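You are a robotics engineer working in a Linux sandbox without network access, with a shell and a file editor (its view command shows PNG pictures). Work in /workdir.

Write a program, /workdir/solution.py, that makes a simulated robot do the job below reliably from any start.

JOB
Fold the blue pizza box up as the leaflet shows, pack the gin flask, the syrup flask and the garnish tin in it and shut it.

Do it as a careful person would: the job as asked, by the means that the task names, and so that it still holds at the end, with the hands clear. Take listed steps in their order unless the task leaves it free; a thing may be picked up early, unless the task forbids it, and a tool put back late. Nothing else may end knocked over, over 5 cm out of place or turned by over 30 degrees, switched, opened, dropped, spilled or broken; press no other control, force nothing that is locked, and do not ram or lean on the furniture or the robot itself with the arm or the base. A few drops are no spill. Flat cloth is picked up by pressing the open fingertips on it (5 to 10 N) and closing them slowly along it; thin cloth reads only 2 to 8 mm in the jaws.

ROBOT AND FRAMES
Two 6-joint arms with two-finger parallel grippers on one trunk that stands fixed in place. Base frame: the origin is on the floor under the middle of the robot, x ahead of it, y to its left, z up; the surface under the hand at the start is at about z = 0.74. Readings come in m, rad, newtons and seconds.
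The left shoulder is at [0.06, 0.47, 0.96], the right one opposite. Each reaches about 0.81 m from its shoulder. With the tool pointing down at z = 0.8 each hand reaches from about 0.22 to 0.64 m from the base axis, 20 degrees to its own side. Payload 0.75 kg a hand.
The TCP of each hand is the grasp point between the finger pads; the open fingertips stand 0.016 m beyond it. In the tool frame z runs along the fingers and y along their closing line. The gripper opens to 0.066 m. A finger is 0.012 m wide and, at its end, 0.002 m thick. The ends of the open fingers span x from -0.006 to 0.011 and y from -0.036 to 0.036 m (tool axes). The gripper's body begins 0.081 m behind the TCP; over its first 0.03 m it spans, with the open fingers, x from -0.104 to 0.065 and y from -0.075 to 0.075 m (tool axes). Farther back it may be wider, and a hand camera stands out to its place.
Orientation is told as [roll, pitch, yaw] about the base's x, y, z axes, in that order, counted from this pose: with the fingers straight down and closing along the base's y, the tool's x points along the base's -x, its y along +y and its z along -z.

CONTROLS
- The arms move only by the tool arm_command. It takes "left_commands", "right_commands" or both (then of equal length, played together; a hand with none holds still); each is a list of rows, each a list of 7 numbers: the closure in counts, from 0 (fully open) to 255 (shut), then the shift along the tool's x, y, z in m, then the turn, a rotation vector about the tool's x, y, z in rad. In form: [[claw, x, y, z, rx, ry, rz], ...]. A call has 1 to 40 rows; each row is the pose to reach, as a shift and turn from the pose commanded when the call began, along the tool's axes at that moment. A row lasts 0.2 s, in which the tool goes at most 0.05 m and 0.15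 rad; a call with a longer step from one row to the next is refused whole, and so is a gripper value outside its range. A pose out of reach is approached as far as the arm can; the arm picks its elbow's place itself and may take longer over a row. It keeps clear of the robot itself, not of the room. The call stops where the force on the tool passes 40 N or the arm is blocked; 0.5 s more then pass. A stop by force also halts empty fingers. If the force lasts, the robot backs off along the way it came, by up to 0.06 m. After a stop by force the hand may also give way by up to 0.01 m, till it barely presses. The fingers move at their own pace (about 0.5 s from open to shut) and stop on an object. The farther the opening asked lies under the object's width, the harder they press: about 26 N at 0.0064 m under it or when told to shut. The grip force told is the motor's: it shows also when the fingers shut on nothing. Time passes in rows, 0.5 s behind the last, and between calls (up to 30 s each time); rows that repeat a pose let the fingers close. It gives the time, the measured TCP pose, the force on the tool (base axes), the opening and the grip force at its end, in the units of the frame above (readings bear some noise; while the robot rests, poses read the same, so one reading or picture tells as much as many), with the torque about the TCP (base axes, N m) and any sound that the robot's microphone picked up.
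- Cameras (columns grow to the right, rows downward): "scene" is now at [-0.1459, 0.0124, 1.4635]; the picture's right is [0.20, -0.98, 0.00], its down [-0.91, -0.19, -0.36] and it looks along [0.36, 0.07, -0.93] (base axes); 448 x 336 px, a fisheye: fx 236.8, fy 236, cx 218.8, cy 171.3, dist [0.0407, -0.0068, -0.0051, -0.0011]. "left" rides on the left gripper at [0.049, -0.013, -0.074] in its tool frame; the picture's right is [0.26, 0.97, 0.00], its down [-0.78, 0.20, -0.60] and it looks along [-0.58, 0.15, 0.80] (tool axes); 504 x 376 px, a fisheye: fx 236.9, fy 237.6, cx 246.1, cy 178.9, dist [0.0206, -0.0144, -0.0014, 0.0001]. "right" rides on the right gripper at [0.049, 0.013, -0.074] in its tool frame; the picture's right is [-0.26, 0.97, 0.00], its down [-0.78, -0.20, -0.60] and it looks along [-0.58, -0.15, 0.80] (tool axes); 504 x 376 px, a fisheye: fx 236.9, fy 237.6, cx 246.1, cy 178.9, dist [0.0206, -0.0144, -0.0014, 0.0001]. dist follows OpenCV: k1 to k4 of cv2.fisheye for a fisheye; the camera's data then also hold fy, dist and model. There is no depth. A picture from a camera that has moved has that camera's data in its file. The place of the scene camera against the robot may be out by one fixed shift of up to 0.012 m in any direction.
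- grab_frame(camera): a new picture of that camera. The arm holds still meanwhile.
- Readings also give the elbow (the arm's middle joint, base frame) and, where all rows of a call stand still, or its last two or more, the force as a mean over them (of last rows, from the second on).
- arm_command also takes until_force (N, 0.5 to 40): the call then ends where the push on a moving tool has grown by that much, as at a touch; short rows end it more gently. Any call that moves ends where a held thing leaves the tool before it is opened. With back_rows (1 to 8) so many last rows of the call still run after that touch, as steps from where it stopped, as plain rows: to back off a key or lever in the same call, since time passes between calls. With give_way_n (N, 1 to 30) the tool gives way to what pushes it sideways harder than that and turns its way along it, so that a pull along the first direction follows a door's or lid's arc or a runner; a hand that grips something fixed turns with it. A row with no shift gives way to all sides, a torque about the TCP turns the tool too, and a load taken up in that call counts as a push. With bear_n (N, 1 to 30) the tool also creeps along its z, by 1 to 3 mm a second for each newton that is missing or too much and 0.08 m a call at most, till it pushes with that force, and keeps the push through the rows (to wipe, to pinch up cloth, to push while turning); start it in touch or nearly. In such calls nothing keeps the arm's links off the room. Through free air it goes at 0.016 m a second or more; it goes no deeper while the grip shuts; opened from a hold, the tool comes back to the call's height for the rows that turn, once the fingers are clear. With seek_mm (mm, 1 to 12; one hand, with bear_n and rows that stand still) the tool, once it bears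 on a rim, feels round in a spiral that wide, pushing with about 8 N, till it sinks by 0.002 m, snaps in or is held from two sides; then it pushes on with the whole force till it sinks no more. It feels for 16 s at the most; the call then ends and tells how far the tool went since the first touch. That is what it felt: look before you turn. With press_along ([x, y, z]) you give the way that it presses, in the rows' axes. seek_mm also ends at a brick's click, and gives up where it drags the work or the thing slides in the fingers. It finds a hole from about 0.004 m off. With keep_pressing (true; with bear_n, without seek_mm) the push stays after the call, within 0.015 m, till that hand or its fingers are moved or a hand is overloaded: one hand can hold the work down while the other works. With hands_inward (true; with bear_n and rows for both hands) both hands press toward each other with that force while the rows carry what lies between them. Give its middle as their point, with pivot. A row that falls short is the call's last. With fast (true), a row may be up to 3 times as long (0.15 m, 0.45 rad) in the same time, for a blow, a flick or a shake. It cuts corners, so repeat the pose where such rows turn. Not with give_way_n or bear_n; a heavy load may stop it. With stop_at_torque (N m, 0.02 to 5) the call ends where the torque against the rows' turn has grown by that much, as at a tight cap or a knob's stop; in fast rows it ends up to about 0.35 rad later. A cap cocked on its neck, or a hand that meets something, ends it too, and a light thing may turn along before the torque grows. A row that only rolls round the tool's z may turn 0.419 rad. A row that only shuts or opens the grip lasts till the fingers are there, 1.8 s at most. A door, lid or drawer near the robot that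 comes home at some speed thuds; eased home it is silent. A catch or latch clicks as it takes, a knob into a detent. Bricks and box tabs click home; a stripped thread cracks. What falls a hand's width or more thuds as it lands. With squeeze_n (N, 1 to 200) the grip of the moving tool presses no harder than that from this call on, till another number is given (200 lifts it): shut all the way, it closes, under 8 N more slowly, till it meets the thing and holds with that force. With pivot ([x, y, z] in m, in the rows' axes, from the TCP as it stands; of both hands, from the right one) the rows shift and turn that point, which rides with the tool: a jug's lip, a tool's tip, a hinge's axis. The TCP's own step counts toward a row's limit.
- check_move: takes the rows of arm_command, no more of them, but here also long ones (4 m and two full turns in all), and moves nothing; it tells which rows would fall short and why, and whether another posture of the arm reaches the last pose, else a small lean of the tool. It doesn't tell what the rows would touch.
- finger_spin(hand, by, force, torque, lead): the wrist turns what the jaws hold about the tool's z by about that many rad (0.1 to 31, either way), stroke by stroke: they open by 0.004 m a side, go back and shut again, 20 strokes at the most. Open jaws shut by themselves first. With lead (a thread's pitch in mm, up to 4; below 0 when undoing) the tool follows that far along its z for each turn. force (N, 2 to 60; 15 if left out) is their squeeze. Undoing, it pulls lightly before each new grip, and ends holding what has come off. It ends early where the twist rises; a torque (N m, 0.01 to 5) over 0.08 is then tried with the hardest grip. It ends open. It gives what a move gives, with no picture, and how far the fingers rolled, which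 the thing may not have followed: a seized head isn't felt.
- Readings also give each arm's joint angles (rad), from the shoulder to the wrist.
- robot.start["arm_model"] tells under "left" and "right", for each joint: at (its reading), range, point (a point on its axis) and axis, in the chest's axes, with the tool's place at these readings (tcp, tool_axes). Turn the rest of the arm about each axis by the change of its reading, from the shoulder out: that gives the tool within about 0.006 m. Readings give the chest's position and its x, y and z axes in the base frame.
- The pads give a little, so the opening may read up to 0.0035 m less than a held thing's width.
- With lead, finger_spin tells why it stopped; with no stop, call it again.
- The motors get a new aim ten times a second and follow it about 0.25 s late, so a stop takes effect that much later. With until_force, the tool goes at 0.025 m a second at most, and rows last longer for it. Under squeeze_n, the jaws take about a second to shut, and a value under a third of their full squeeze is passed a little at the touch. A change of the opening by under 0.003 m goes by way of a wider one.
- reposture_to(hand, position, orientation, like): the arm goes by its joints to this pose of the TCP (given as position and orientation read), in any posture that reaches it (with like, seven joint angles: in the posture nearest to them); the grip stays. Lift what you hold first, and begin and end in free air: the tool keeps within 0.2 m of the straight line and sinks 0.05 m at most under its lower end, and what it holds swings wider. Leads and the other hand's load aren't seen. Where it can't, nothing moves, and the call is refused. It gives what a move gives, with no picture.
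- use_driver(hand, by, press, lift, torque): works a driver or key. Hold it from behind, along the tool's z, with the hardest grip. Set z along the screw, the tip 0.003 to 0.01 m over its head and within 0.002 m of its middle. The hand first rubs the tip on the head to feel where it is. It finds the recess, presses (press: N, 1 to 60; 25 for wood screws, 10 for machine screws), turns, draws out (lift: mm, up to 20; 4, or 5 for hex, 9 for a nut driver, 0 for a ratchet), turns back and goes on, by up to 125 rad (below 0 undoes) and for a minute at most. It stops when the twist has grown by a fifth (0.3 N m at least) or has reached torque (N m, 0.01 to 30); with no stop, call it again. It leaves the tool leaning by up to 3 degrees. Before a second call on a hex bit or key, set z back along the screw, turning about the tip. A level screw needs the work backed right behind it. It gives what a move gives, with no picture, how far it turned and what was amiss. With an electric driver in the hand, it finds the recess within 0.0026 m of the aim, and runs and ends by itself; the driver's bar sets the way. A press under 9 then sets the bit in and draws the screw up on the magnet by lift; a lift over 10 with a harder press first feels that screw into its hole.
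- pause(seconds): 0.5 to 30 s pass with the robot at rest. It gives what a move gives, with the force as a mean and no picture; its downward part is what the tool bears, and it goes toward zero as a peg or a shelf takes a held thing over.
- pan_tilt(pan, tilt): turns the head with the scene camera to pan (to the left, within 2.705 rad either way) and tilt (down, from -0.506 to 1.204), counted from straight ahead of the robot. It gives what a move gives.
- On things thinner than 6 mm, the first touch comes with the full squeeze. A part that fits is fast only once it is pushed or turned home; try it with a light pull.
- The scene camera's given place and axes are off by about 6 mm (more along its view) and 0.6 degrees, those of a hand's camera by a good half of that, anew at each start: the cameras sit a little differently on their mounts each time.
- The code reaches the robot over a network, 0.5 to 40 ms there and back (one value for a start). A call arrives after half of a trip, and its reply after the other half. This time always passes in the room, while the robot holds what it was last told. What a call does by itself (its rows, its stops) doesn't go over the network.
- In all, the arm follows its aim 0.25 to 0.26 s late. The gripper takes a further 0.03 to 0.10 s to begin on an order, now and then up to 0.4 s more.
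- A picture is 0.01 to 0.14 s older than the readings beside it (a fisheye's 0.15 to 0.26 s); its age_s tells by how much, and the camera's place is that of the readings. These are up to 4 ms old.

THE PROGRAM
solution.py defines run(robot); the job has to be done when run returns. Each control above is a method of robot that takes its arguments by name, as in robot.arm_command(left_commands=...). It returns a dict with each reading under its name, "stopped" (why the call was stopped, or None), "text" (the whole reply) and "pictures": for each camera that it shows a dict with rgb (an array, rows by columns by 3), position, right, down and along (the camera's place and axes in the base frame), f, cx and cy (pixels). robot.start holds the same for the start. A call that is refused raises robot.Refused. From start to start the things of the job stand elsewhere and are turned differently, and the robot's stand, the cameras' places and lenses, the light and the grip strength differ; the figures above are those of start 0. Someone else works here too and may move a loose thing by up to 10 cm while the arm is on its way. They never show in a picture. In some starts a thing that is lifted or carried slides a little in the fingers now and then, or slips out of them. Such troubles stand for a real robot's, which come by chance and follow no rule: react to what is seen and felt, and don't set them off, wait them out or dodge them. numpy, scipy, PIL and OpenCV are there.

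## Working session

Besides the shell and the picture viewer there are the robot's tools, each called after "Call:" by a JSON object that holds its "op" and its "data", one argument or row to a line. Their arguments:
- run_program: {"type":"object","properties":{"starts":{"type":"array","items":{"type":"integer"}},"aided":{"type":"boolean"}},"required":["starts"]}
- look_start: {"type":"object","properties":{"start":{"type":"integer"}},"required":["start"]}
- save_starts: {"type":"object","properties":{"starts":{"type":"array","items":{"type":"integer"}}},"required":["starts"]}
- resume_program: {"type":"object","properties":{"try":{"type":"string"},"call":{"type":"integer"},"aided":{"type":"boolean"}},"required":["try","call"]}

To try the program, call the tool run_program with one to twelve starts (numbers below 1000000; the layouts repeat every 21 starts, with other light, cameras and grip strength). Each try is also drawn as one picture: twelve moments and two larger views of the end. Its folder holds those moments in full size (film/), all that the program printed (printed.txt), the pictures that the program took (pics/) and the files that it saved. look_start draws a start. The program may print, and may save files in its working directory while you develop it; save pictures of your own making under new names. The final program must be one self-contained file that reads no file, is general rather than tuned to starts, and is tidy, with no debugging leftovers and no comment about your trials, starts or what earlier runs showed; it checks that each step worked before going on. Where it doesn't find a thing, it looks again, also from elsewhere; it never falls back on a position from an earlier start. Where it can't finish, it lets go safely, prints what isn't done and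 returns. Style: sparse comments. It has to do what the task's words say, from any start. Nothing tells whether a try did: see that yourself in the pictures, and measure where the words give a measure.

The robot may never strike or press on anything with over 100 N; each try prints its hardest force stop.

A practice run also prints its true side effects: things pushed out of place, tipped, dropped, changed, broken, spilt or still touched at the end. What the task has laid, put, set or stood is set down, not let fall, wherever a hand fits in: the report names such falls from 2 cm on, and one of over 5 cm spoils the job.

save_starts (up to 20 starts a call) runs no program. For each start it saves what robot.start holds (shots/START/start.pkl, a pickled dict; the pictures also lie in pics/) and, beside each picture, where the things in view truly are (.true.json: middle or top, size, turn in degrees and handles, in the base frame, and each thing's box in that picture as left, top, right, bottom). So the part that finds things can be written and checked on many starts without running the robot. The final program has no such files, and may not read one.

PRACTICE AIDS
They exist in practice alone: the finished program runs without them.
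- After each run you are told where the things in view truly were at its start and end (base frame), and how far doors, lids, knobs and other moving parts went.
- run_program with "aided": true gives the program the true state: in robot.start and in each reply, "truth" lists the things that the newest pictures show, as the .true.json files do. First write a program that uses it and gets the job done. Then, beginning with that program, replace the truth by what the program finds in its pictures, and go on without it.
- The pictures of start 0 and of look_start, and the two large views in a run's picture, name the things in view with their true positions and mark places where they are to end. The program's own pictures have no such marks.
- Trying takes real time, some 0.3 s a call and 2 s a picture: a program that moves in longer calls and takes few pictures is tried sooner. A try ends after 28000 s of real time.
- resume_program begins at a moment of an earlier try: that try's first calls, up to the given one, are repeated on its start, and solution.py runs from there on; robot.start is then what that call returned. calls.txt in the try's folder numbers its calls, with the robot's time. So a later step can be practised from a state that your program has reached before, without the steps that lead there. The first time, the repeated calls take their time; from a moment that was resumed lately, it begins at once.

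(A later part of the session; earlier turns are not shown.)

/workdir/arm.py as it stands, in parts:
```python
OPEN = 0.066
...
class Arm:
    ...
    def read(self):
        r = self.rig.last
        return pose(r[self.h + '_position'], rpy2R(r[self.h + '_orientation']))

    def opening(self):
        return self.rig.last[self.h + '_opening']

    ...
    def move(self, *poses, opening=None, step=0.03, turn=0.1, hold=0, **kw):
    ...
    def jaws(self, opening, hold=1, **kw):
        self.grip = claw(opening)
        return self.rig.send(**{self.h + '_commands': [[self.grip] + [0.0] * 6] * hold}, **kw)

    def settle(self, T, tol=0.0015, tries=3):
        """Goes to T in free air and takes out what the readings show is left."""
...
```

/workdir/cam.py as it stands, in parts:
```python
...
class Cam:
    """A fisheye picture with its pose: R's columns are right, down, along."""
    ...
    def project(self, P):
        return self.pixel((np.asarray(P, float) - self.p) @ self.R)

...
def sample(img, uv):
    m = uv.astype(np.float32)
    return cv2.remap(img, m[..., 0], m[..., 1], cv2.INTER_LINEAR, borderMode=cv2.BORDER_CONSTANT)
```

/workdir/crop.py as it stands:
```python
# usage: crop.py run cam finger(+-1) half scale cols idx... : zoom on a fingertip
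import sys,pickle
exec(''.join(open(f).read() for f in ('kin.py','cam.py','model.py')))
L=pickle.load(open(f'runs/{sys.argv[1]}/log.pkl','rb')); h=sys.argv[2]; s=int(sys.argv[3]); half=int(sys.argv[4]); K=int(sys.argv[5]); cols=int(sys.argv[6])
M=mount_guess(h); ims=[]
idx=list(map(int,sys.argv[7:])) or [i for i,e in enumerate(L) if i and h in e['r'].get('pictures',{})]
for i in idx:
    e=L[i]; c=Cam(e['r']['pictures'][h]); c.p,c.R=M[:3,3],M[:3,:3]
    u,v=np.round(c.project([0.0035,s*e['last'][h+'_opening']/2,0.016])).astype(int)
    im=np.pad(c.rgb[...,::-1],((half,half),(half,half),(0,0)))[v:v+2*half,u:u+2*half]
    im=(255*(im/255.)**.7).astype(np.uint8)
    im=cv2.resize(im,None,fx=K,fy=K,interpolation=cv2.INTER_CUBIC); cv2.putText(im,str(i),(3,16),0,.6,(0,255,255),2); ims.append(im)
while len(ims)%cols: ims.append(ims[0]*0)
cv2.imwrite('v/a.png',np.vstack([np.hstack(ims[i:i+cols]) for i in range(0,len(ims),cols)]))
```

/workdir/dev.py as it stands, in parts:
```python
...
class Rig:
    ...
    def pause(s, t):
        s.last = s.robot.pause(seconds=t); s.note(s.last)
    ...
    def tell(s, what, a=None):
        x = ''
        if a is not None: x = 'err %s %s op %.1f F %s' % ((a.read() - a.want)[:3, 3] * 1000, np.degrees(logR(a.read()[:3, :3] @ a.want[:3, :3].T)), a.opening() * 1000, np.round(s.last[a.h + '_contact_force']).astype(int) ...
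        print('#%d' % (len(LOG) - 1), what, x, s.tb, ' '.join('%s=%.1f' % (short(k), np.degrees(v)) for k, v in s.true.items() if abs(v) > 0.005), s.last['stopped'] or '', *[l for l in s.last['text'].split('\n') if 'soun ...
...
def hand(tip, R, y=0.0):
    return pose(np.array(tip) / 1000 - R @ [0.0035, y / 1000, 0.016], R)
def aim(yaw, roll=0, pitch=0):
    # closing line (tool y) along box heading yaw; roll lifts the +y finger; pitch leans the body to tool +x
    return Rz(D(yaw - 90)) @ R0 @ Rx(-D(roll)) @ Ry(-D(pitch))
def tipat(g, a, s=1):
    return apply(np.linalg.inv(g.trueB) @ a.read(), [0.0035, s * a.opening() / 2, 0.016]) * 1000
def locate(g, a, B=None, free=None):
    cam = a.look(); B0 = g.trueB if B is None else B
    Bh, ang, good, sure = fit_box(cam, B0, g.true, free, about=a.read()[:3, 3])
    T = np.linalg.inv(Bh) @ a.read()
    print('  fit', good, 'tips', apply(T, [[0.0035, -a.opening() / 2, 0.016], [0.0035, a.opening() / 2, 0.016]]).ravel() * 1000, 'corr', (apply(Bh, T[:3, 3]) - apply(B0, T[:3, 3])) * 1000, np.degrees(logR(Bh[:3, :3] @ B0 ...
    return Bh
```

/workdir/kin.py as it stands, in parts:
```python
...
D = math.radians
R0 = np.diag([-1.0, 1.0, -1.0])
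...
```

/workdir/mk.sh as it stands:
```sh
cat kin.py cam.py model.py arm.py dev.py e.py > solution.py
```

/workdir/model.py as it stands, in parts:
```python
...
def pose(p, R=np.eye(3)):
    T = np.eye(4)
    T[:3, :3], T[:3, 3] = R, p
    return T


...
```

Call:
{"op": "run_program", "data": {
  "starts": [3],
  "aided": true
}}

```text
start 3: the program ran to its end; ended at 80 s after 61 calls; force stops 0; side effects: kit is still touched; picture: runs/021_start3/film.png
truly, at the start (base frame, m): blue pizza box middle [0.352, -0.12, 0.741], turned 174.0 degrees; gin flask middle [0.299, 0.174, 0.751], turned 25.0 degrees; blue pizza box inside top [0.352, -0.122, 0.743], turned 174.0 degrees; syrup flask middle [0.469, 0.218, 0.751], turned -167.0 degrees; garnish tin middle [0.309, 0.311, 0.752], turned 52.0 degrees; blue pizza box front wall middle [0.365, 0.002, 0.741], turned to -0.0 degrees (shut 90.0, open 0.0); blue pizza box right side middle [0.236, -0.108, 0.741], turned to 0.0 degrees (shut 90.0, open 0.0); blue pizza box left side middle [0.469, -0.132, 0.741], turned to 0.0 degrees (shut 90.0, open 0.0); blue pizza box wall top middle [0.368, 0.03, 0.741], turned to -0.0 degrees (shut 90.0, open 0.0); blue pizza box back wall middle [0.34, -0.242, 0.741], turned to -0.0 degrees (shut 90.0, open 0.0); blue pizza box right front ear middle [0.248, 0.014, 0.741], turned to -0.0 degrees (shut 90.0, open 0.0); blue pizza box inner wall middle [0.371, 0.059, 0.741], turned to 0.0 degrees (shut 90.0, open 0.0); blue pizza box left front ear middle [0.481, -0.01, 0.741], turned to -0.0 degrees (shut 90.0, open 0.0); blue pizza box right back ear middle [0.223, -0.229, 0.741], turned to 0.0 degrees (shut 90.0, open 0.0); blue pizza box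 left back ear middle [0.456, -0.253, 0.741], turned to 0.0 degrees (shut 90.0, open 0.0); leaflet middle [0.643, -0.186, 0.873], turned -92.0 degrees
truly, at the end (base frame, m): blue pizza box middle [0.35, -0.136, 0.741], turned 171.0 degrees; gin flask middle [0.299, 0.174, 0.751], turned 25.0 degrees; blue pizza box inside top [0.35, -0.137, 0.743], turned 171.0 degrees; syrup flask middle [0.469, 0.218, 0.751], turned -167.0 degrees; garnish tin middle [0.309, 0.311, 0.752], turned 52.0 degrees; blue pizza box left side middle [0.466, -0.153, 0.742], turned to 1.1 degrees (shut 90.0, open 0.0); blue pizza box right side middle [0.234, -0.118, 0.742], turned to 0.1 degrees (shut 90.0, open 0.0); blue pizza box front wall middle [0.369, -0.015, 0.742], turned to 0.2 degrees (shut 90.0, open 0.0); blue pizza box left back ear middle [0.448, -0.274, 0.742], turned to 0.0 degrees (shut 90.0, open 0.0); blue pizza box wall top middle [0.373, 0.014, 0.742], turned to -0.0 degrees (shut 90.0, open 0.0); blue pizza box right front ear middle [0.253, 0.003, 0.742], turned to 0.0 degrees (shut 90.0, open 0.0); blue pizza box inner wall middle [0.377, 0.042, 0.742], turned to -0.0 degrees (shut 90.0, open 0.0); blue pizza box back wall middle [0.332, -0.256, 0.741], turned to 0.0 degrees (shut 90.0, open 0.0); blue pizza box left front ear middle [0.484, -0.032, 0.742], turned to 0.0 degrees (shut 90.0, open 0.0); leaflet middle [0.643, -0.186, 0.873], turned -92.0 degrees; blue pizza box right back ear middle [0.216, -0.238, 0.742], turned to 0.1 degrees (shut 90.0, open 0.0)
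truly, parts that move: blue pizza box front wall turns from 90 (shut) to 0 (open) degrees: -0 at the start, -0 to 0.2 on the way, 0.2 at the end; blue pizza box right side turns from 90 (shut) to 0 (open) degrees: 0 at the start, 0 to 0.1 on the way, 0.1 at the end; blue pizza box left side turns from 90 (shut) to 0 (open) degrees: 0 at the start, 0 to 9.2 on the way, 1.1 at the end; blue pizza box wall top turns from 90 (shut) to 0 (open) degrees: -0 at the start, -0 to -0 on the way, -0 at the end; blue pizza box back wall turns from 90 (shut) to 0 (open) degrees: -0 at the start, -0 to -0 on the way, 0 at the end; blue pizza box right front ear turns from 90 (shut) to 0 (open) degrees: -0 at the start, -0 to -0 on the way, 0 at the end; blue pizza box inner wall turns from 90 (shut) to 0 (open) degrees: 0 at the start, 0 to 0 on the way, -0 at the end; blue pizza box left front ear turns from 90 (shut) to 0 (open) degrees: -0 at the start, -0 to -0 on the way, 0 at the end
#4 hold err [ 5.  -6.7 17.7] [-1.4 -1.2  0.4] op 66.0 F [-10  16  20] ([0.356, -0.128, 0.741], -6.0, 0)  
  fit 199 tips [ 85.1 -37.3  36.7 148.9 -39.5  20.1] corr [ 0.1  0.8 -0. ] [ 1.  -0.3  1.7]
#13 squeeze [142.2 -37.    1.6] err [ 7.1 -5.3  1. ] [ 0.4 -0.8 -0.6] op 40.2 F [-6 -6  4] ([0.354, -0.132, 0.741], -7.0, 0) s+=0.8 
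   t 2 s 4.8 tip [141.5 -37.    5.4] op 40.2 f 3.2
   t 5 s 0.6 tip [130.9 -33.1  12. ] op 29.1 f 0.1
   t 8 s 0.6 tip [124.2 -34.1  15. ] op 17.4 f 0.0
#18 off  ([0.354, -0.132, 0.741], -7.0, 0) s+=0.6 
  fit 185 tips [ 82.2 -39.7  25.  147.5 -42.   17.7] corr [-0.5  1.4 -0.1] [ 0.8 -0.3  1.5]
#25 squeeze [141.9 -38.1   0.5] err [ 4.6 -1.2  2.4] [ 0.3 -0.6 -0.3] op 52.5 F [7 2 6] ([0.354, -0.132, 0.741], -7.0, 0) s+=0.6 
   t 2 s 3.1 tip [142.  -39.7   3. ] op 48.0 f 2.1
   t 5 s 4.9 tip [141.7 -37.1   4.5] op 45.0 f 3.1
   t 8 s 6.9 tip [141.5 -37.6   6.5] op 45.0 f 2.5
   t 11 s 9.2 tip [141.1 -38.    8.3] op 45.0 f 2.9
   t 14 s -0.0 tip [135.1 -33.7  10.8] op 44.1 f 0.1
#32 off  ([0.352, -0.134, 0.741], -8.0, 0)  
  fit 188 tips [ 83.8 -39.3  27.8 149.4 -41.3  20.7] corr [-0.4  1.8 -0.1] [ 0.7 -0.3  1.6]
#41 squeeze [141.5 -37.1   0.4] err [ 4.1 -0.8  2.3] [ 0.6 -0.8 -0.1] op 52.8 F [6 1 5] ([0.352, -0.134, 0.741], -8.0, 0)  
   t 2 s 4.3 tip [141.7 -37.4   4.6] op 53.1 f 3.1
   t 5 s 5.8 tip [141.2 -38.    5.7] op 53.1 f 2.8
   t 8 s 7.9 tip [141.8 -38.2   7.9] op 52.8 f 2.5
   t 11 s -0.0 tip [137.1 -36.4  11.4] op 51.9 f 0.1
#47 off  ([0.35, -0.135, 0.741], -8.0, 0)  
  fit 186 tips [ 82.1 -40.5  24.1 147.7 -41.8  17.1] corr [-0.3 -0.  -0.4] [ 0.7 -0.3  0.9]
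#56 squeeze [142.3 -38.5   0.5] err [3.4 0.  2.8] [ 0.5 -0.9 -0.1] op 55.2 F [4 0 5] ([0.35, -0.135, 0.741], -8.0, 0)  
   t 2 s 1.1 tip [132.1 -35.5   4.6] op 41.1 f 0.0
   t 5 s 1.1 tip [125.5 -35.6   6.7] op 27.6 f 0.0
   t 8 s 1.1 tip [117.3 -35.8   8.5] op 11.4 f 0.0
#61 off  ([0.35, -0.136, 0.741], -9.0, 0) s+=1.1
```

```bash
cd /workdir
python3 - <<'E'
import json,glob,numpy as np
for s in range(20):
    T={}
    for f in glob.glob(f'shots/{s}/*/*.true.json'):
        for t in json.load(open(f))['things']: T[t['name']]=t
    import pickle
    d=f'runs/006_start{s}' if s<10 else f'runs/007_start{s}'
    for f in glob.glob(d+'/pics/*.true.json'):
        for t in json.load(open(f))['things']: T.setdefault(t['name'],t)
    b=T.get('blue pizza box'); l=T.get('leaflet')
    o=[n for n in T if 'pizza' not in n and n not in('leaflet','gin flask','syrup flask','garnish tin')]
    print(s,b['centre'][:2],round(b['yaw']%360-180),'leaf',l and (l['centre'][:2],l['yaw']),[tuple(T[n]['centre'][:2]) if n in T else None for n in('gin flask','syrup flask','garnish tin')],o,[(n[15:],t['now']) for n,t in T.items() if abs(t.get('now',0))>.2])
E
cat an5.py | head -40
```

```text
0 [0.417, -0.132] -37 leaf None [(0.437, 0.146), (0.529, 0.156), (0.31, 0.158)] [] []
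1 [0.417, -0.133] 17 leaf None [(0.307, 0.113), (0.411, 0.203), (0.555, 0.18)] [] []
2 [0.329, -0.241] -8 leaf None [(0.393, 0.144), (0.372, 0.036), (0.528, 0.018)] [] []
3 [0.352, -0.12] -6 leaf ([0.643, -0.186], -92.0) [(0.299, 0.174), (0.469, 0.218), (0.309, 0.311)] [] []
4 [0.473, -0.176] 19 leaf None [(0.304, 0.15), (0.417, 0.061), (0.536, 0.184)] [] []
5 [0.405, -0.28] -21 leaf None [(0.436, 0.019), (0.577, 0.044), (0.573, -0.047)] [] []
6 [0.345, -0.154] 29 leaf None [(0.403, 0.104), (0.566, -0.017), (0.49, 0.144)] ['siphon spout'] []
7 [0.445, -0.097] 13 leaf None [(0.304, 0.135), (0.336, 0.238), (0.448, 0.203)] ['siphon spout', 'riser tube', 'soda charger', 'charger holder', 'drying block'] []
8 [0.457, -0.306] -10 leaf None [(0.511, -0.029), (0.479, 0.099), (0.308, -0.048)] [] []
9 [0.389, -0.175] -22 leaf None [(0.474, 0.203), (0.467, 0.075), (0.337, 0.147)] ['siphon spout'] []
10 [0.33, -0.143] -5 leaf None [(0.379, 0.106), (0.369, 0.23), (0.486, 0.151)] [] []
11 [0.444, -0.298] -3 leaf None [(0.377, 0.082), (0.424, -0.012), (0.594, 0.079)] [] []
12 [0.321, -0.162] -10 leaf None [(0.354, 0.23), (0.596, 0.126), (0.452, 0.112)] [] []
13 [0.391, -0.181] -14 leaf None [(0.504, 0.051), (0.32, 0.194), (0.415, 0.15)] [] []
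14 [0.26, -0.151] 1 leaf None [(0.426, 0.145), (0.318, 0.132), (0.373, 0.241)] ['siphon spout', 'charger holder'] []
15 [0.363, -0.332] -6 leaf None [(0.411, 0.114), (0.588, -0.061), (0.412, -0.07)] [] []
16 [0.457, -0.233] 0 leaf None [(0.314, -0.01), (0.356, 0.116), (0.57, 0.121)] [] []
17 [0.37, -0.305] 29 leaf ([0.734, -0.27], -95.0) [(0.338, -0.016), (0.527, 0.112), (0.449, 0.031)] [] []
18 [0.359, -0.283] -37 leaf ([0.721, -0.311], -97.0) [(0.335, -0.041), (0.375, 0.103), (0.591, -0.045)] [] []
19 [0.441, -0.203] 12 leaf None [(0.455, 0.112), (0.427, 0.247), (0.605, 0.12)] ['siphon spout'] []
exec(open('kin.py').read())
import pickle
from scipy.optimize import least_squares
np.set_printoptions(suppress=True, linewidth=200, precision=1)
O=pickle.load(open('fit9.pkl','rb'))
def play(x,b):
    y=x.copy()
    for i in range(1,len(x)): y[i]=np.clip(y[i-1],x[i]-b,x[i]+b)
    return y-x
W=np.array([1,1,1,.1,.1,.1])*1000
small=np.arange(39)%13>1
def res1(k,b):
    o=O[39*k:39*k+39]; qr=np.array([a['qr'] for a in o]); J=np.array([fk(a['h'],a['q'],True)[2] for a in o]); d=np.array([a['d'] for a in o])
    r=np.einsum('nij,nj->ni',J,d-play(qr,np.abs(b)))*W
    r=r[small].reshape(3,11,6); return (r-r.mean(1,keepdims=True)).reshape(-1,6)
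for k in range(6):
    o=least_squares(lambda b:res1(k,b).ravel(),np.ones(6)*0.004,x_scale=0.003,loss='soft_l1',diff_step=0.05)
    print(O[39*k]['st'],O[39*k]['h'],np.abs(o.x)*1000,'rms',res1(k,o.x).std(0),'without',res1(k,o.x*0).std(0))
o=least_squares(lambda b:np.concatenate([res1(k,b).ravel() for k in range(6)]),np.ones(6)*0.004,x_scale=0.003,loss='soft_l1',diff_step=0.05)
print(np.abs(o.x)*1000,np.vstack([res1(k,o.x) for k in range(6)]).std(0))
```

```bash
cd /workdir; cat > ortho.py <<'E'
exec(open('kin.py').read()+open('cam.py').read())
import json,glob
ims=[]
for s in range(20):
    d=f'runs/006_start{s}' if s<10 else f'runs/007_start{s}'
    f=sorted(glob.glob(d+'/pics/*_scene.png'))[-1]; j=json.load(open(f[:-4]+'.json')); j['rgb']=cv2.imread(f); c=Cam(j)
    X,Y=np.meshgrid(np.arange(0.80,0.12,-0.0033),np.arange(0.45,-0.75,-0.0033),indexing='ij')
    im=sample(c.rgb,c.project(np.stack([X,Y,X*0+0.74],-1)))
    for x in (.2,.3,.5,.6,.7):
        r=int((0.8-x)/.0033); im[r,::3]=(0,255,255)
    im[::3,int(.45/.0033)]=(0,255,255)
    cv2.putText(im,str(s),(3,20),0,.7,(0,255,0),2); ims.append(im)
cv2.imwrite('v/a.png',np.vstack([np.hstack(ims[i:i+4]) for i in range(0,20,4)]))
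E
python3 ortho.py
```

```text
(no output)
```

View /workdir/v/a.png

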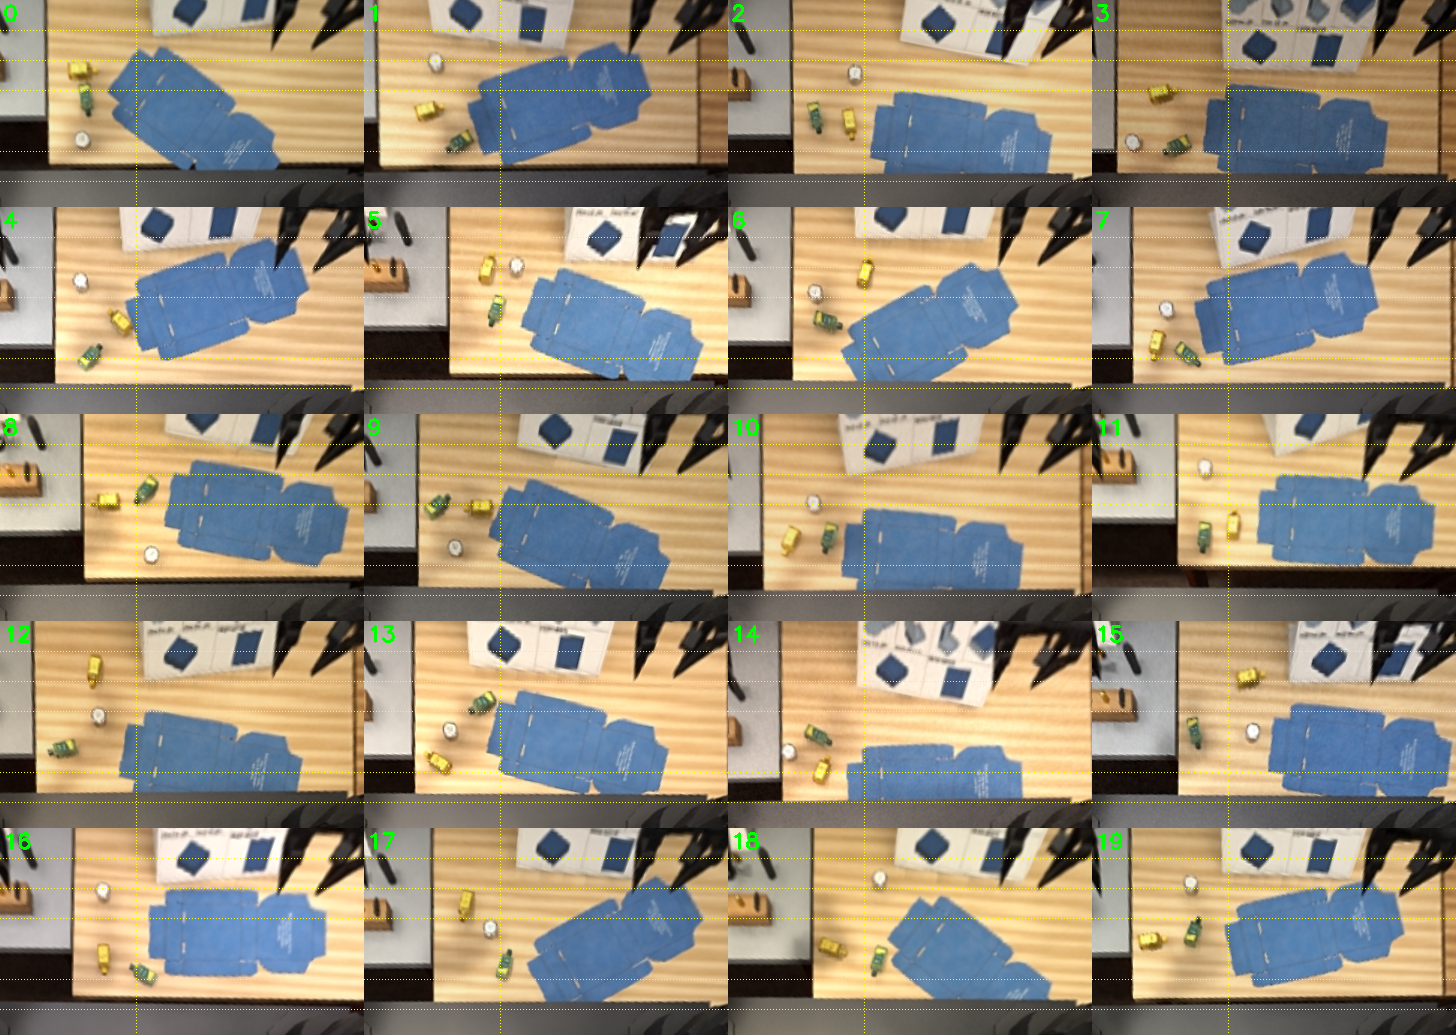

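```bash
cd /workdir; cat > e.py <<'E'
def main(g):
    a, l = g.right, g.left
    B = g.trueB
    a.move(pose([0.42, -0.27, 0.97], R0))
    L = lambda z: B @ hand([-10, -20, z], aim(180, 0, -40))
    l.move(L(80)); l.move(L(10)); l.move(L(-14), step=0.01); g.tell('hold', l)
    def H(t, roll, out=2, dz=0):
        r = 51.3
        return B @ hand([91.5 + r * math.cos(D(t)) + out, -70, r * math.sin(D(t)) + dz], aim(0, roll), 33)
    def say(t):
        s = np.degrees(g.true['side', 1])
        print('   t %d s %.1f tip %s op %.1f f %.1f' % (t, s, tipat(g, a), a.opening() * 1000, g.last['right_grasp_force'])); return s
    for sq, r0 in ((4, -20), (6, -20)):
        B = g.trueB
        a.move(H(0, -6, 6, 60), opening=OPEN)
        a.settle(H(0, -6, 4, 18))
        B = locate(g, a, g.trueB)
        a.move(H(0, -6, 1.0, -3), step=0.01)
        a.jaws(0, hold=1, squeeze_n=4); say(0)
        a.move(H(3, -6), step=0.005); say(3)
        a.move(H(0, -6, 2, -1), step=0.002); say(0)
        a.jaws(OPEN, hold=2); say(0)
        a.move(H(0, r0, 4, 8), H(0, r0, 1.5, -2), step=0.005); say(0)
        a.jaws(0, hold=1, squeeze_n=sq); g.tell('squeeze %s' % tipat(g, a), a)
        for t in (2, 5, 8, 11, 14, 18, 22, 26, 30, 35, 40, 50, 60):
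            a.move(H(t, r0, -t / 4), step=0.005, turn=0.04); s = say(t)
            if a.opening() < 0.015 or (t > 6 and s < t / 3): break
        a.jaws(OPEN, hold=2); a.move(H(0, r0, 6, 60)); g.tell('off')
E
sh mk.sh
```

```text
(no output)
```

Call:
{"op": "run_program", "data": {
  "starts": [3],
  "aided": true
}}

```text
start 3: the program ran to its end; ended at 72 s after 47 calls; force stops 0; side effects: kit is still touched; picture: runs/022_start3/film.png
truly, at the start (base frame, m): blue pizza box middle [0.352, -0.12, 0.741], turned 174.0 degrees; gin flask middle [0.299, 0.174, 0.751], turned 25.0 degrees; blue pizza box inside top [0.352, -0.122, 0.743], turned 174.0 degrees; syrup flask middle [0.469, 0.218, 0.751], turned -167.0 degrees; garnish tin middle [0.309, 0.311, 0.752], turned 52.0 degrees; blue pizza box front wall middle [0.365, 0.002, 0.741], turned to -0.0 degrees (shut 90.0, open 0.0); blue pizza box right side middle [0.236, -0.108, 0.741], turned to 0.0 degrees (shut 90.0, open 0.0); blue pizza box left side middle [0.469, -0.132, 0.741], turned to 0.0 degrees (shut 90.0, open 0.0); blue pizza box wall top middle [0.368, 0.03, 0.741], turned to -0.0 degrees (shut 90.0, open 0.0); blue pizza box back wall middle [0.34, -0.242, 0.741], turned to -0.0 degrees (shut 90.0, open 0.0); blue pizza box right front ear middle [0.248, 0.014, 0.741], turned to -0.0 degrees (shut 90.0, open 0.0); blue pizza box inner wall middle [0.371, 0.059, 0.741], turned to 0.0 degrees (shut 90.0, open 0.0); blue pizza box left front ear middle [0.481, -0.01, 0.741], turned to -0.0 degrees (shut 90.0, open 0.0); blue pizza box right back ear middle [0.223, -0.229, 0.741], turned to 0.0 degrees (shut 90.0, open 0.0); blue pizza box left back ear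 middle [0.456, -0.253, 0.741], turned to 0.0 degrees (shut 90.0, open 0.0); leaflet middle [0.643, -0.186, 0.873], turned -92.0 degrees
truly, at the end (base frame, m): blue pizza box middle [0.348, -0.139, 0.741], turned 170.0 degrees; gin flask middle [0.299, 0.174, 0.751], turned 25.0 degrees; blue pizza box inside top [0.348, -0.141, 0.743], turned 170.0 degrees; syrup flask middle [0.469, 0.218, 0.751], turned -167.0 degrees; garnish tin middle [0.309, 0.311, 0.752], turned 52.0 degrees; blue pizza box left back ear middle [0.438, -0.278, 0.757], turned to 0.1 degrees (shut 90.0, open 0.0); blue pizza box left side middle [0.459, -0.158, 0.757], turned to 37.7 degrees (shut 90.0, open 0.0); blue pizza box right side middle [0.233, -0.12, 0.742], turned to 0.1 degrees (shut 90.0, open 0.0); blue pizza box back wall middle [0.328, -0.26, 0.741], turned to 0.0 degrees (shut 90.0, open 0.0); blue pizza box front wall middle [0.369, -0.019, 0.742], turned to 0.0 degrees (shut 90.0, open 0.0); blue pizza box wall top middle [0.374, 0.01, 0.742], turned to -0.0 degrees (shut 90.0, open 0.0); blue pizza box right back ear middle [0.213, -0.24, 0.742], turned to 0.1 degrees (shut 90.0, open 0.0); blue pizza box right front ear middle [0.254, 0.001, 0.742], turned to 0.0 degrees (shut 90.0, open 0.0); leaflet middle [0.643, -0.186, 0.873], turned -92.0 degrees; blue pizza box left front ear middle [0.479, -0.037, 0.757], turned to -0.0 degrees (shut 90.0, open 0.0); blue pizza box inner wall middle [0.379, 0.038, 0.742], turned to -0.0 degrees (shut 90.0, open 0.0)
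truly, parts that move: blue pizza box front wall turns from 90 (shut) to 0 (open) degrees: -0 at the start, -0 to -0 on the way, 0 at the end; blue pizza box right side turns from 90 (shut) to 0 (open) degrees: 0 at the start, 0 to 0.1 on the way, 0.1 at the end; blue pizza box left side turns from 90 (shut) to 0 (open) degrees: 0 at the start, 0 to 80.5 on the way, 37.7 at the end; blue pizza box wall top turns from 90 (shut) to 0 (open) degrees: -0 at the start, -0 to -0 on the way, -0 at the end; blue pizza box back wall turns from 90 (shut) to 0 (open) degrees: -0 at the start, -0 to -0 on the way, 0 at the end; blue pizza box right front ear turns from 90 (shut) to 0 (open) degrees: -0 at the start, -0 to -0 on the way, 0 at the end; blue pizza box inner wall turns from 90 (shut) to 0 (open) degrees: 0 at the start, 0 to 0 on the way, -0 at the end; blue pizza box left front ear turns from 90 (shut) to 0 (open) degrees: -0 at the start, -0 to -0 on the way, -0 at the end
#4 hold err [ 5.4 -8.5 24.3] [-2.2 -1.1  0.6] op 66.0 F [-10  18  22] ([0.356, -0.13, 0.741], -6.0, 0)  
  fit 177 tips [ 79.3 -67.9  24.8 144.9 -70.1  17.7] corr [ 0.9  0.8 -0.7] [ 0.7 -0.1  1.8]
   t 0 s 0.0 tip [143.2 -66.5   0.4] op 52.5 f 3.4
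   t 3 s 3.8 tip [141.5 -67.3   3.9] op 52.8 f 3.3
   t 0 s 0.3 tip [142.7 -67.3   1. ] op 43.5 f 2.1
   t 0 s 0.3 tip [145.7 -66.5   0. ] op 63.6 f 0.1
   t 0 s 0.3 tip [145.2 -64.9   0.8] op 64.5 f 0.0
#15 squeeze [142.6 -65.5   1.1] err [ 4.2 -0.2  0.5] [ 0.5 -1.  -0.4] op 49.2 F [ 0 -2  7] ([0.355, -0.133, 0.741], -6.0, 0)  
   t 2 s 1.9 tip [142.5 -65.5   2.5] op 49.8 f 3.4
   t 5 s 5.3 tip [141.3 -65.8   5.5] op 50.1 f 3.7
   t 8 s 7.3 tip [142.5 -64.4   7.5] op 50.1 f 3.8
   t 11 s 8.5 tip [141.5 -65.6   8.6] op 50.1 f 3.9
   t 14 s 0.1 tip [126.  -61.   13.8] op 36.9 f 0.0
#22 off  ([0.353, -0.135, 0.741], -7.0, 0)  
  fit 176 tips [ 80.5 -67.7  25.  146.1 -69.1  17.9] corr [-0.4 -0.8 -0.9] [ 0.7 -0.2  1.2]
   t 0 s 0.0 tip [142.1 -67.9   0.4] op 52.5 f 3.6
   t 3 s 4.3 tip [142.8 -66.2   4.4] op 52.5 f 3.0
   t 0 s 1.2 tip [142.7 -66.1   1.8] op 48.9 f 3.0
   t 0 s 1.4 tip [153.2 -66.4   1.1] op 66.0 f 0.1
   t 0 s 1.4 tip [147.  -64.5   0.9] op 65.4 f 0.0
#33 squeeze [141.8 -64.4   1.1] err [ 6.1 -3.4 -1.1] [ 0.6 -1.2 -0.6] op 38.1 F [11  2  3] ([0.351, -0.138, 0.741], -9.0, 0) s+=1.4 
   t 2 s 5.8 tip [142.4 -64.5   5.1] op 38.1 f 4.4
   t 5 s 9.2 tip [141.8 -65.3   8.1] op 38.4 f 4.9
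   t 8 s 11.3 tip [141.2 -66.   10. ] op 38.4 f 5.1
   t 11 s 14.0 tip [140.2 -66.5  12.6] op 38.4 f 5.3
   t 14 s 16.9 tip [140.  -65.   14.9] op 38.4 f 4.9
   t 18 s 21.7 tip [139.8 -65.1  18.8] op 38.4 f 4.8
   t 22 s 26.6 tip [137.9 -65.3  23.1] op 38.1 f 4.4
   t 26 s 33.2 tip [134.9 -65.4  28. ] op 38.1 f 3.9
   t 30 s 36.9 tip [133.4 -65.4  30.8] op 38.1 f 4.0
   t 35 s 45.3 tip [128.5 -65.3  35.6] op 35.1 f 3.2
   t 40 s 59.1 tip [118.7 -64.9  42.2] op 25.5 f 2.3
   t 50 s 80.5 tip [101.4 -64.7  48.3] op 14.4 f 2.3
#47 off  ([0.348, -0.139, 0.741], -10.0, 0) s+=37.7
```

```bash
cd /workdir
cat > e.py <<'E'
def main(g):
    a, l = g.right, g.left
    B = g.trueB
    a.move(pose([0.42, -0.27, 0.97], R0))
    L = lambda z: B @ hand([-30, -10, z], aim(180, 0, -40))
    l.move(L(80)); l.move(L(10)); l.move(L(-14), step=0.01); g.tell('hold', l)
    def H(t, roll, out=2, dz=0, r=51.3, w=33):
        return B @ hand([91.5 + r * math.cos(D(t)) + out, -70, r * math.sin(D(t)) + dz], aim(0, roll), w)
    def say(t):
        s = np.degrees(g.true['side', 1])
        print('   t %s s %.1f tip %s op %.1f f %.1f' % (t, s, tipat(g, a), a.opening() * 1000, g.last['right_grasp_force']), g.tb); return s
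    for sq, r0 in ((8, -20), (8, -20)):
        B = g.trueB
        a.move(H(0, r0, 6, 60), opening=OPEN)
        a.settle(H(0, r0, 4, 18))
        B = locate(g, a, g.trueB)
        a.move(H(0, r0, 1.0, -2), step=0.01)
        a.jaws(0, hold=1, squeeze_n=sq); say(0)
        for t in (8, 16, 24, 32, 40):
            a.move(H(t, r0, -t / 4 - 2), step=0.005, turn=0.04); s = say(t)
            if a.opening() < 0.015 or (t > 6 and s < t / 3): break
        else: break
        a.jaws(OPEN, hold=2)
    B = g.trueB
    a.move(H(40, -10, 0, 0, 40, 12), opening=0.024, squeeze_n=200, step=0.01); say('sw')
    cur = 40
    for t, wait in ((70, 0), (70, 10), (100, 0), (120, 0), (120, 20), (140, 0), (160, 0), (175, 0)):
        arc = lambda t: H(t, -10 if t < 60 else 0, 1.5 * math.sin(D(t)), 1.5 - 1.5 * math.cos(D(t)), 40, 12)
        a.move(*[arc(u) for u in np.linspace(cur, t, 8)[1:]], step=0.01); say(t)
        if wait: g.pause(wait); say('held')
        cur = max(25, t * .45 - 10)
        a.move(*[arc(u) for u in np.linspace(t, cur, 12)[1:]], step=0.01); say('back')
    g.pause(10); say('later'); g.pause(30); say('later')
E
sh mk.sh
```

```text
(no output)
```

Call:
{"op": "run_program", "data": {
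  "starts": [3],
  "aided": true
}}

```text
start 3: the program ran to its end; ended at 156 s after 47 calls; force stops 0; side effects: kit is still touched; picture: runs/023_start3/film.png
truly, at the start (base frame, m): blue pizza box middle [0.352, -0.12, 0.741], turned 174.0 degrees; gin flask middle [0.299, 0.174, 0.751], turned 25.0 degrees; blue pizza box inside top [0.352, -0.122, 0.743], turned 174.0 degrees; syrup flask middle [0.469, 0.218, 0.751], turned -167.0 degrees; garnish tin middle [0.309, 0.311, 0.752], turned 52.0 degrees; blue pizza box front wall middle [0.365, 0.002, 0.741], turned to -0.0 degrees (shut 90.0, open 0.0); blue pizza box right side middle [0.236, -0.108, 0.741], turned to 0.0 degrees (shut 90.0, open 0.0); blue pizza box left side middle [0.469, -0.132, 0.741], turned to 0.0 degrees (shut 90.0, open 0.0); blue pizza box wall top middle [0.368, 0.03, 0.741], turned to -0.0 degrees (shut 90.0, open 0.0); blue pizza box back wall middle [0.34, -0.242, 0.741], turned to -0.0 degrees (shut 90.0, open 0.0); blue pizza box right front ear middle [0.248, 0.014, 0.741], turned to -0.0 degrees (shut 90.0, open 0.0); blue pizza box inner wall middle [0.371, 0.059, 0.741], turned to 0.0 degrees (shut 90.0, open 0.0); blue pizza box left front ear middle [0.481, -0.01, 0.741], turned to -0.0 degrees (shut 90.0, open 0.0); blue pizza box right back ear middle [0.223, -0.229, 0.741], turned to 0.0 degrees (shut 90.0, open 0.0); blue pizza box left back ear middle [0.456, -0.253, 0.741], turned to 0.0 degrees (shut 90.0, open 0.0); leaflet middle [0.643, -0.186, 0.873], turned -92.0 degrees
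truly, at the end (base frame, m): blue pizza box middle [0.35, -0.14, 0.741], turned 171.0 degrees; gin flask middle [0.299, 0.174, 0.751], turned 25.0 degrees; blue pizza box inside top [0.349, -0.142, 0.743], turned 171.0 degrees; syrup flask middle [0.469, 0.218, 0.751], turned -167.0 degrees; garnish tin middle [0.309, 0.311, 0.752], turned 52.0 degrees; blue pizza box left back ear middle [0.445, -0.279, 0.742], turned to 0.0 degrees (shut 90.0, open 0.0); blue pizza box right side middle [0.234, -0.121, 0.742], turned to 0.1 degrees (shut 90.0, open 0.0); blue pizza box left side middle [0.465, -0.159, 0.742], turned to 0.0 degrees (shut 90.0, open 0.0); blue pizza box front wall middle [0.37, -0.019, 0.742], turned to 0.0 degrees (shut 90.0, open 0.0); blue pizza box back wall middle [0.329, -0.261, 0.741], turned to 0.0 degrees (shut 90.0, open 0.0); blue pizza box right front ear middle [0.254, 0.0, 0.742], turned to 0.0 degrees (shut 90.0, open 0.0); blue pizza box wall top middle [0.374, 0.009, 0.742], turned to -0.0 degrees (shut 90.0, open 0.0); blue pizza box right back ear middle [0.214, -0.241, 0.742], turned to 0.1 degrees (shut 90.0, open 0.0); blue pizza box inner wall middle [0.379, 0.037, 0.742], turned to -0.0 degrees (shut 90.0, open 0.0); blue pizza box left lid wing middle [0.415, -0.397, 0.742], turned to 0.0 degrees (shut 90.0, open 0.0); blue pizza box left front ear middle [0.485, -0.039, 0.742], turned to -0.0 degrees (shut 90.0, open 0.0)
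truly, parts that move: blue pizza box front wall turns from 90 (shut) to 0 (open) degrees: -0 at the start, -0 to -0 on the way, 0 at the end; blue pizza box right side turns from 90 (shut) to 0 (open) degrees: 0 at the start, 0 to 0.1 on the way, 0.1 at the end; blue pizza box left side turns from 90 (shut) to 0 (open) degrees: 0 at the start, 0 to 3.9 on the way, 0 at the end; blue pizza box wall top turns from 90 (shut) to 0 (open) degrees: -0 at the start, -0 to -0 on the way, -0 at the end; blue pizza box back wall turns from 90 (shut) to 0 (open) degrees: -0 at the start, -0 to -0 on the way, 0 at the end; blue pizza box right front ear turns from 90 (shut) to 0 (open) degrees: -0 at the start, -0 to -0 on the way, 0 at the end; blue pizza box inner wall turns from 90 (shut) to 0 (open) degrees: 0 at the start, 0 to 0 on the way, -0 at the end; blue pizza box left front ear turns from 90 (shut) to 0 (open) degrees: -0 at the start, -0 to -0 on the way, -0 at the end
#4 hold err [ 6.1 -8.3 24. ] [-1.9 -1.3  0.6] op 66.0 F [-8 18 22] ([0.356, -0.13, 0.741], -6.0, 0)  
  fit 183 tips [ 84.8 -68.3  41.6 146.8 -71.1  19.1] corr [ 0.1  0.9 -0.6] [ 1.2 -0.3  1.8]
   t 0 s 3.9 tip [142.2 -67.9   4.7] op 21.0 f 4.9 ([0.352, -0.136, 0.741], -8.0, 0)
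   t 8 s -0.0 tip [120.7 -57.1  14.6] op 11.4 f 0.1 ([0.352, -0.136, 0.741], -8.0, 0)
  fit 187 tips [ 86.3 -71.2  41.6 148.  -74.   19.3] corr [ 0.1  1.  -0.4] [ 1.2 -0.4  1.7]
   t 0 s 3.4 tip [141.7 -68.4   4. ] op 32.4 f 5.1 ([0.349, -0.139, 0.741], -9.0, 0)
   t 8 s 0.0 tip [120.5 -60.   16.1] op 18.0 f 0.0 ([0.348, -0.139, 0.741], -10.0, 0)
   t sw s 0.0 tip [122.4 -69.4  28.3] op 24.3 f 0.1 ([0.348, -0.139, 0.741], -10.0, 0)
   t 70 s 0.0 tip [109.2 -69.5  43.5] op 24.3 f 0.1 ([0.348, -0.139, 0.741], -10.0, 0)
   t back s 0.0 tip [131.2 -68.8  21. ] op 24.3 f 0.1 ([0.348, -0.14, 0.741], -10.0, 0)
   t 70 s 0.0 tip [108.6 -69.3  43. ] op 24.3 f 0.0 ([0.348, -0.14, 0.741], -10.0, 0)
   t held s 0.0 tip [106.9 -69.7  44.1] op 24.3 f 0.1 ([0.349, -0.14, 0.741], -10.0, 0)
   t back s 0.0 tip [129.6 -68.3  20.6] op 24.3 f 0.0 ([0.349, -0.14, 0.741], -10.0, 0)
   t 100 s 0.0 tip [ 87.  -69.6  46. ] op 24.3 f 0.0 ([0.349, -0.14, 0.741], -10.0, 0)
   t back s 0.0 tip [126.3 -68.3  27. ] op 24.3 f 0.2 ([0.349, -0.14, 0.741], -10.0, 0)
   t 120 s 0.0 tip [ 73.9 -68.3  41.6] op 24.3 f 0.2 ([0.349, -0.14, 0.741], -10.0, 0)
   t back s 0.0 tip [122.2 -69.5  32.7] op 24.3 f 0.0 ([0.349, -0.14, 0.741], -10.0, 0)
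   t 120 s 0.0 tip [ 73.6 -68.9  41. ] op 24.3 f 0.0 ([0.349, -0.14, 0.741], -10.0, 0)
   t held s 0.0 tip [ 72.5 -69.2  43.6] op 24.3 f 0.0 ([0.349, -0.14, 0.741], -10.0, 0)
   t back s 0.0 tip [121.6 -69.5  32.7] op 24.3 f 0.0 ([0.349, -0.14, 0.741], -10.0, 0)
   t 140 s 0.0 tip [ 61.7 -68.7  32.8] op 24.3 f 0.0 ([0.349, -0.14, 0.741], -10.0, 0)
   t back s 0.0 tip [116.7 -71.3  36.8] op 24.3 f 0.0 ([0.349, -0.14, 0.741], -9.0, 0)
   t 160 s 0.0 tip [ 52.5 -70.6  20.8] op 24.3 f 0.0 ([0.349, -0.14, 0.741], -9.0, 0)
   t back s 0.0 tip [111.3 -72.5  40.9] op 24.3 f 0.1 ([0.349, -0.14, 0.741], -9.0, 0)
   t 175 s 0.0 tip [ 49.7 -70.5  11.1] op 24.3 f 0.1 ([0.349, -0.14, 0.741], -9.0, 0)
   t back s 0.0 tip [107.9 -72.3  42.4] op 24.3 f 0.0 ([0.349, -0.14, 0.741], -9.0, 0)
   t later s 0.0 tip [109.3 -71.8  42.5] op 24.3 f 0.1 ([0.349, -0.14, 0.741], -9.0, 0)
   t later s 0.0 tip [108.4 -72.2  40.5] op 24.3 f 0.0 ([0.35, -0.14, 0.741], -9.0, 0)
```

```bash
cd /workdir; python3 - <<'E'
s=open('e.py').read()
i=s.index("    for sq, r0 in"); j=s.index("    B = g.trueB\n    a.move(H(40, -10")
s=s[:i]+'''    for sq, r0 in ((6, -20),) * 4:
        B = g.trueB
        a.move(H(0, -6, 6, 30), opening=OPEN)
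        a.settle(H(0, -6, 4, 18))
        B = locate(g, a, g.trueB)
        a.move(H(0, -6, 1.0, -3), step=0.01)
        a.jaws(0, hold=1, squeeze_n=4)
        a.move(H(3, -6), step=0.005); say(3)
        a.move(H(1, -6), step=0.001); say(1)
        a.jaws(OPEN, hold=2)
        if say(0) < 1: continue
        a.move(H(0, r0, 4, 8), H(0, r0, 1.5, -2), step=0.005)
        a.jaws(0, hold=1, squeeze_n=sq); say(0)
        for t in (5, 11, 18, 26, 35):
            a.move(H(t, r0, -t / 4), step=0.003, turn=0.04); s = say(t)
            if a.opening() < 0.015 or (t > 6 and s < t / 3): break
        else: break
        a.jaws(OPEN, hold=2)
    else: return
'''+s[j:]
s=s.replace("a.move(H(40, -10, 0, 0, 40, 12), opening=0.024, squeeze_n=200, step=0.01); say('sw')","a.move(H(50, -20, 0, 0, 44, 12), opening=0.024, squeeze_n=200, step=0.005)\n    if say('sw') < 20: return").replace("cur = 40","cur = 50").replace(", g.tb); return","); return")
open('e.py','w').write(s)
E
sh mk.sh
```

```text
(no output)
```

Call:
{"op": "run_program", "data": {
  "starts": [3],
  "aided": true
}}

```text
start 3: the program ran to its end; ended at 72 s after 51 calls; force stops 0; side effects: kit is still touched; picture: runs/024_start3/film.png
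truly, at the start (base frame, m): blue pizza box middle [0.352, -0.12, 0.741], turned 174.0 degrees; gin flask middle [0.299, 0.174, 0.751], turned 25.0 degrees; blue pizza box inside top [0.352, -0.122, 0.743], turned 174.0 degrees; syrup flask middle [0.469, 0.218, 0.751], turned -167.0 degrees; garnish tin middle [0.309, 0.311, 0.752], turned 52.0 degrees; blue pizza box front wall middle [0.365, 0.002, 0.741], turned to -0.0 degrees (shut 90.0, open 0.0); blue pizza box right side middle [0.236, -0.108, 0.741], turned to 0.0 degrees (shut 90.0, open 0.0); blue pizza box left side middle [0.469, -0.132, 0.741], turned to 0.0 degrees (shut 90.0, open 0.0); blue pizza box wall top middle [0.368, 0.03, 0.741], turned to -0.0 degrees (shut 90.0, open 0.0); blue pizza box back wall middle [0.34, -0.242, 0.741], turned to -0.0 degrees (shut 90.0, open 0.0); blue pizza box right front ear middle [0.248, 0.014, 0.741], turned to -0.0 degrees (shut 90.0, open 0.0); blue pizza box inner wall middle [0.371, 0.059, 0.741], turned to 0.0 degrees (shut 90.0, open 0.0); blue pizza box left front ear middle [0.481, -0.01, 0.741], turned to -0.0 degrees (shut 90.0, open 0.0); blue pizza box right back ear middle [0.223, -0.229, 0.741], turned to 0.0 degrees (shut 90.0, open 0.0); blue pizza box left back ear middle [0.456, -0.253, 0.741], turned to 0.0 degrees (shut 90.0, open 0.0); leaflet middle [0.643, -0.186, 0.873], turned -92.0 degrees
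truly, at the end (base frame, m): blue pizza box middle [0.352, -0.138, 0.741], turned 172.0 degrees; gin flask middle [0.299, 0.174, 0.751], turned 25.0 degrees; blue pizza box inside top [0.351, -0.139, 0.743], turned 172.0 degrees; syrup flask middle [0.469, 0.218, 0.751], turned -167.0 degrees; garnish tin middle [0.309, 0.311, 0.752], turned 52.0 degrees; blue pizza box left back ear middle [0.449, -0.275, 0.742], turned to 0.0 degrees (shut 90.0, open 0.0); blue pizza box left side middle [0.467, -0.155, 0.742], turned to 0.1 degrees (shut 90.0, open 0.0); blue pizza box right side middle [0.236, -0.121, 0.742], turned to 0.1 degrees (shut 90.0, open 0.0); blue pizza box front wall middle [0.369, -0.017, 0.742], turned to 0.0 degrees (shut 90.0, open 0.0); blue pizza box back wall middle [0.334, -0.259, 0.741], turned to 0.0 degrees (shut 90.0, open 0.0); blue pizza box right front ear middle [0.254, 0.001, 0.742], turned to 0.0 degrees (shut 90.0, open 0.0); blue pizza box wall top middle [0.374, 0.012, 0.742], turned to -0.0 degrees (shut 90.0, open 0.0); blue pizza box right back ear middle [0.218, -0.241, 0.742], turned to 0.1 degrees (shut 90.0, open 0.0); blue pizza box left lid wing middle [0.422, -0.394, 0.742], turned to 0.0 degrees (shut 90.0, open 0.0); blue pizza box inner wall middle [0.378, 0.04, 0.742], turned to -0.0 degrees (shut 90.0, open 0.0); leaflet middle [0.643, -0.186, 0.873], turned -92.0 degrees
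truly, parts that move: blue pizza box front wall turns from 90 (shut) to 0 (open) degrees: -0 at the start, -0 to -0 on the way, 0 at the end; blue pizza box right side turns from 90 (shut) to 0 (open) degrees: 0 at the start, 0 to 0.1 on the way, 0.1 at the end; blue pizza box left side turns from 90 (shut) to 0 (open) degrees: 0 at the start, 0 to 7.2 on the way, 0.1 at the end; blue pizza box wall top turns from 90 (shut) to 0 (open) degrees: -0 at the start, -0 to -0 on the way, -0 at the end; blue pizza box back wall turns from 90 (shut) to 0 (open) degrees: -0 at the start, -0 to -0 on the way, 0 at the end; blue pizza box right front ear turns from 90 (shut) to 0 (open) degrees: -0 at the start, -0 to -0 on the way, 0 at the end; blue pizza box inner wall turns from 90 (shut) to 0 (open) degrees: 0 at the start, 0 to 0 on the way, -0 at the end; blue pizza box left front ear turns from 90 (shut) to 0 (open) degrees: -0 at the start, -0 to -0 on the way, -0 at the end
#4 hold err [ 6.5 -8.3 23.9] [-1.9 -1.2  0.5] op 66.0 F [-7 16 22] ([0.356, -0.13, 0.741], -6.0, 0)  
  fit 178 tips [ 82.4 -67.4  26.6 148.  -69.3  20. ] corr [ 0.9  0.6 -0.7] [ 0.7 -0.2  1.7]
   t 3 s 4.1 tip [141.8 -67.6   4.4] op 47.1 f 2.9
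   t 1 s 0.8 tip [132.1 -62.5   6.9] op 31.5 f 0.1
   t 0 s 0.8 tip [149.9 -61.6   5.2] op 65.7 f 0.1
  fit 175 tips [ 82.4 -67.9  25.1 147.7 -69.4  18.3] corr [-0.4 -0.7 -0.7] [ 0.7 -0.2  1.2]
   t 3 s 4.5 tip [142.6 -67.8   3.9] op 48.0 f 2.3
   t 1 s 6.2 tip [141.7 -67.6   5.5] op 39.0 f 2.4
   t 0 s 0.3 tip [157.  -68.    4.6] op 66.0 f 0.0
  fit 177 tips [ 85.  -67.2  30.8 150.7 -68.3  24.4] corr [-0.8 -1.  -0.9] [ 0.7 -0.2  1.1]
   t 3 s 0.3 tip [137.9 -65.8  10. ] op 38.7 f 0.0
   t 1 s 0.3 tip [131.1 -65.3  10.6] op 23.7 f 0.0
   t 0 s 0.3 tip [151.4 -63.6   8.8] op 65.7 f 0.1
  fit 174 tips [ 79.3 -69.1  27.4 144.5 -71.   20.2] corr [ 0.8 -0.  -0.8] [ 0.8 -0.2  1.6]
   t 3 s 5.4 tip [142.  -69.2   5.5] op 52.5 f 2.4
   t 1 s 7.2 tip [141.4 -69.8   6.9] op 44.7 f 2.7
   t 0 s 0.1 tip [153.3 -69.1   6. ] op 66.0 f 0.1
```

```bash
cd /workdir; cat > e.py <<'E'
def main(g):
    a, l = g.right, g.left
    B = g.trueB
    l.move(pose([0.26, 0.25, 1.0], R0))
    H = lambda z, roll: B @ hand([150, -70, z], aim(0, roll), 33)
    for roll in (-6, -20):
        a.move(H(40, roll)); a.settle(H(10, roll))
        for z in (4, -1, -5, -12, -20, -28, -12, -4):
            a.move(H(z, roll), step=0.01); print(roll, z, tipat(g, a), np.round(g.last['right_contact_force']), g.last['stopped'] or '', end='')
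            locate(g, a, B)
E
sh mk.sh; sed -i 's/precision=1)/precision=1)/' dev.py
```

```text
(no output)
```

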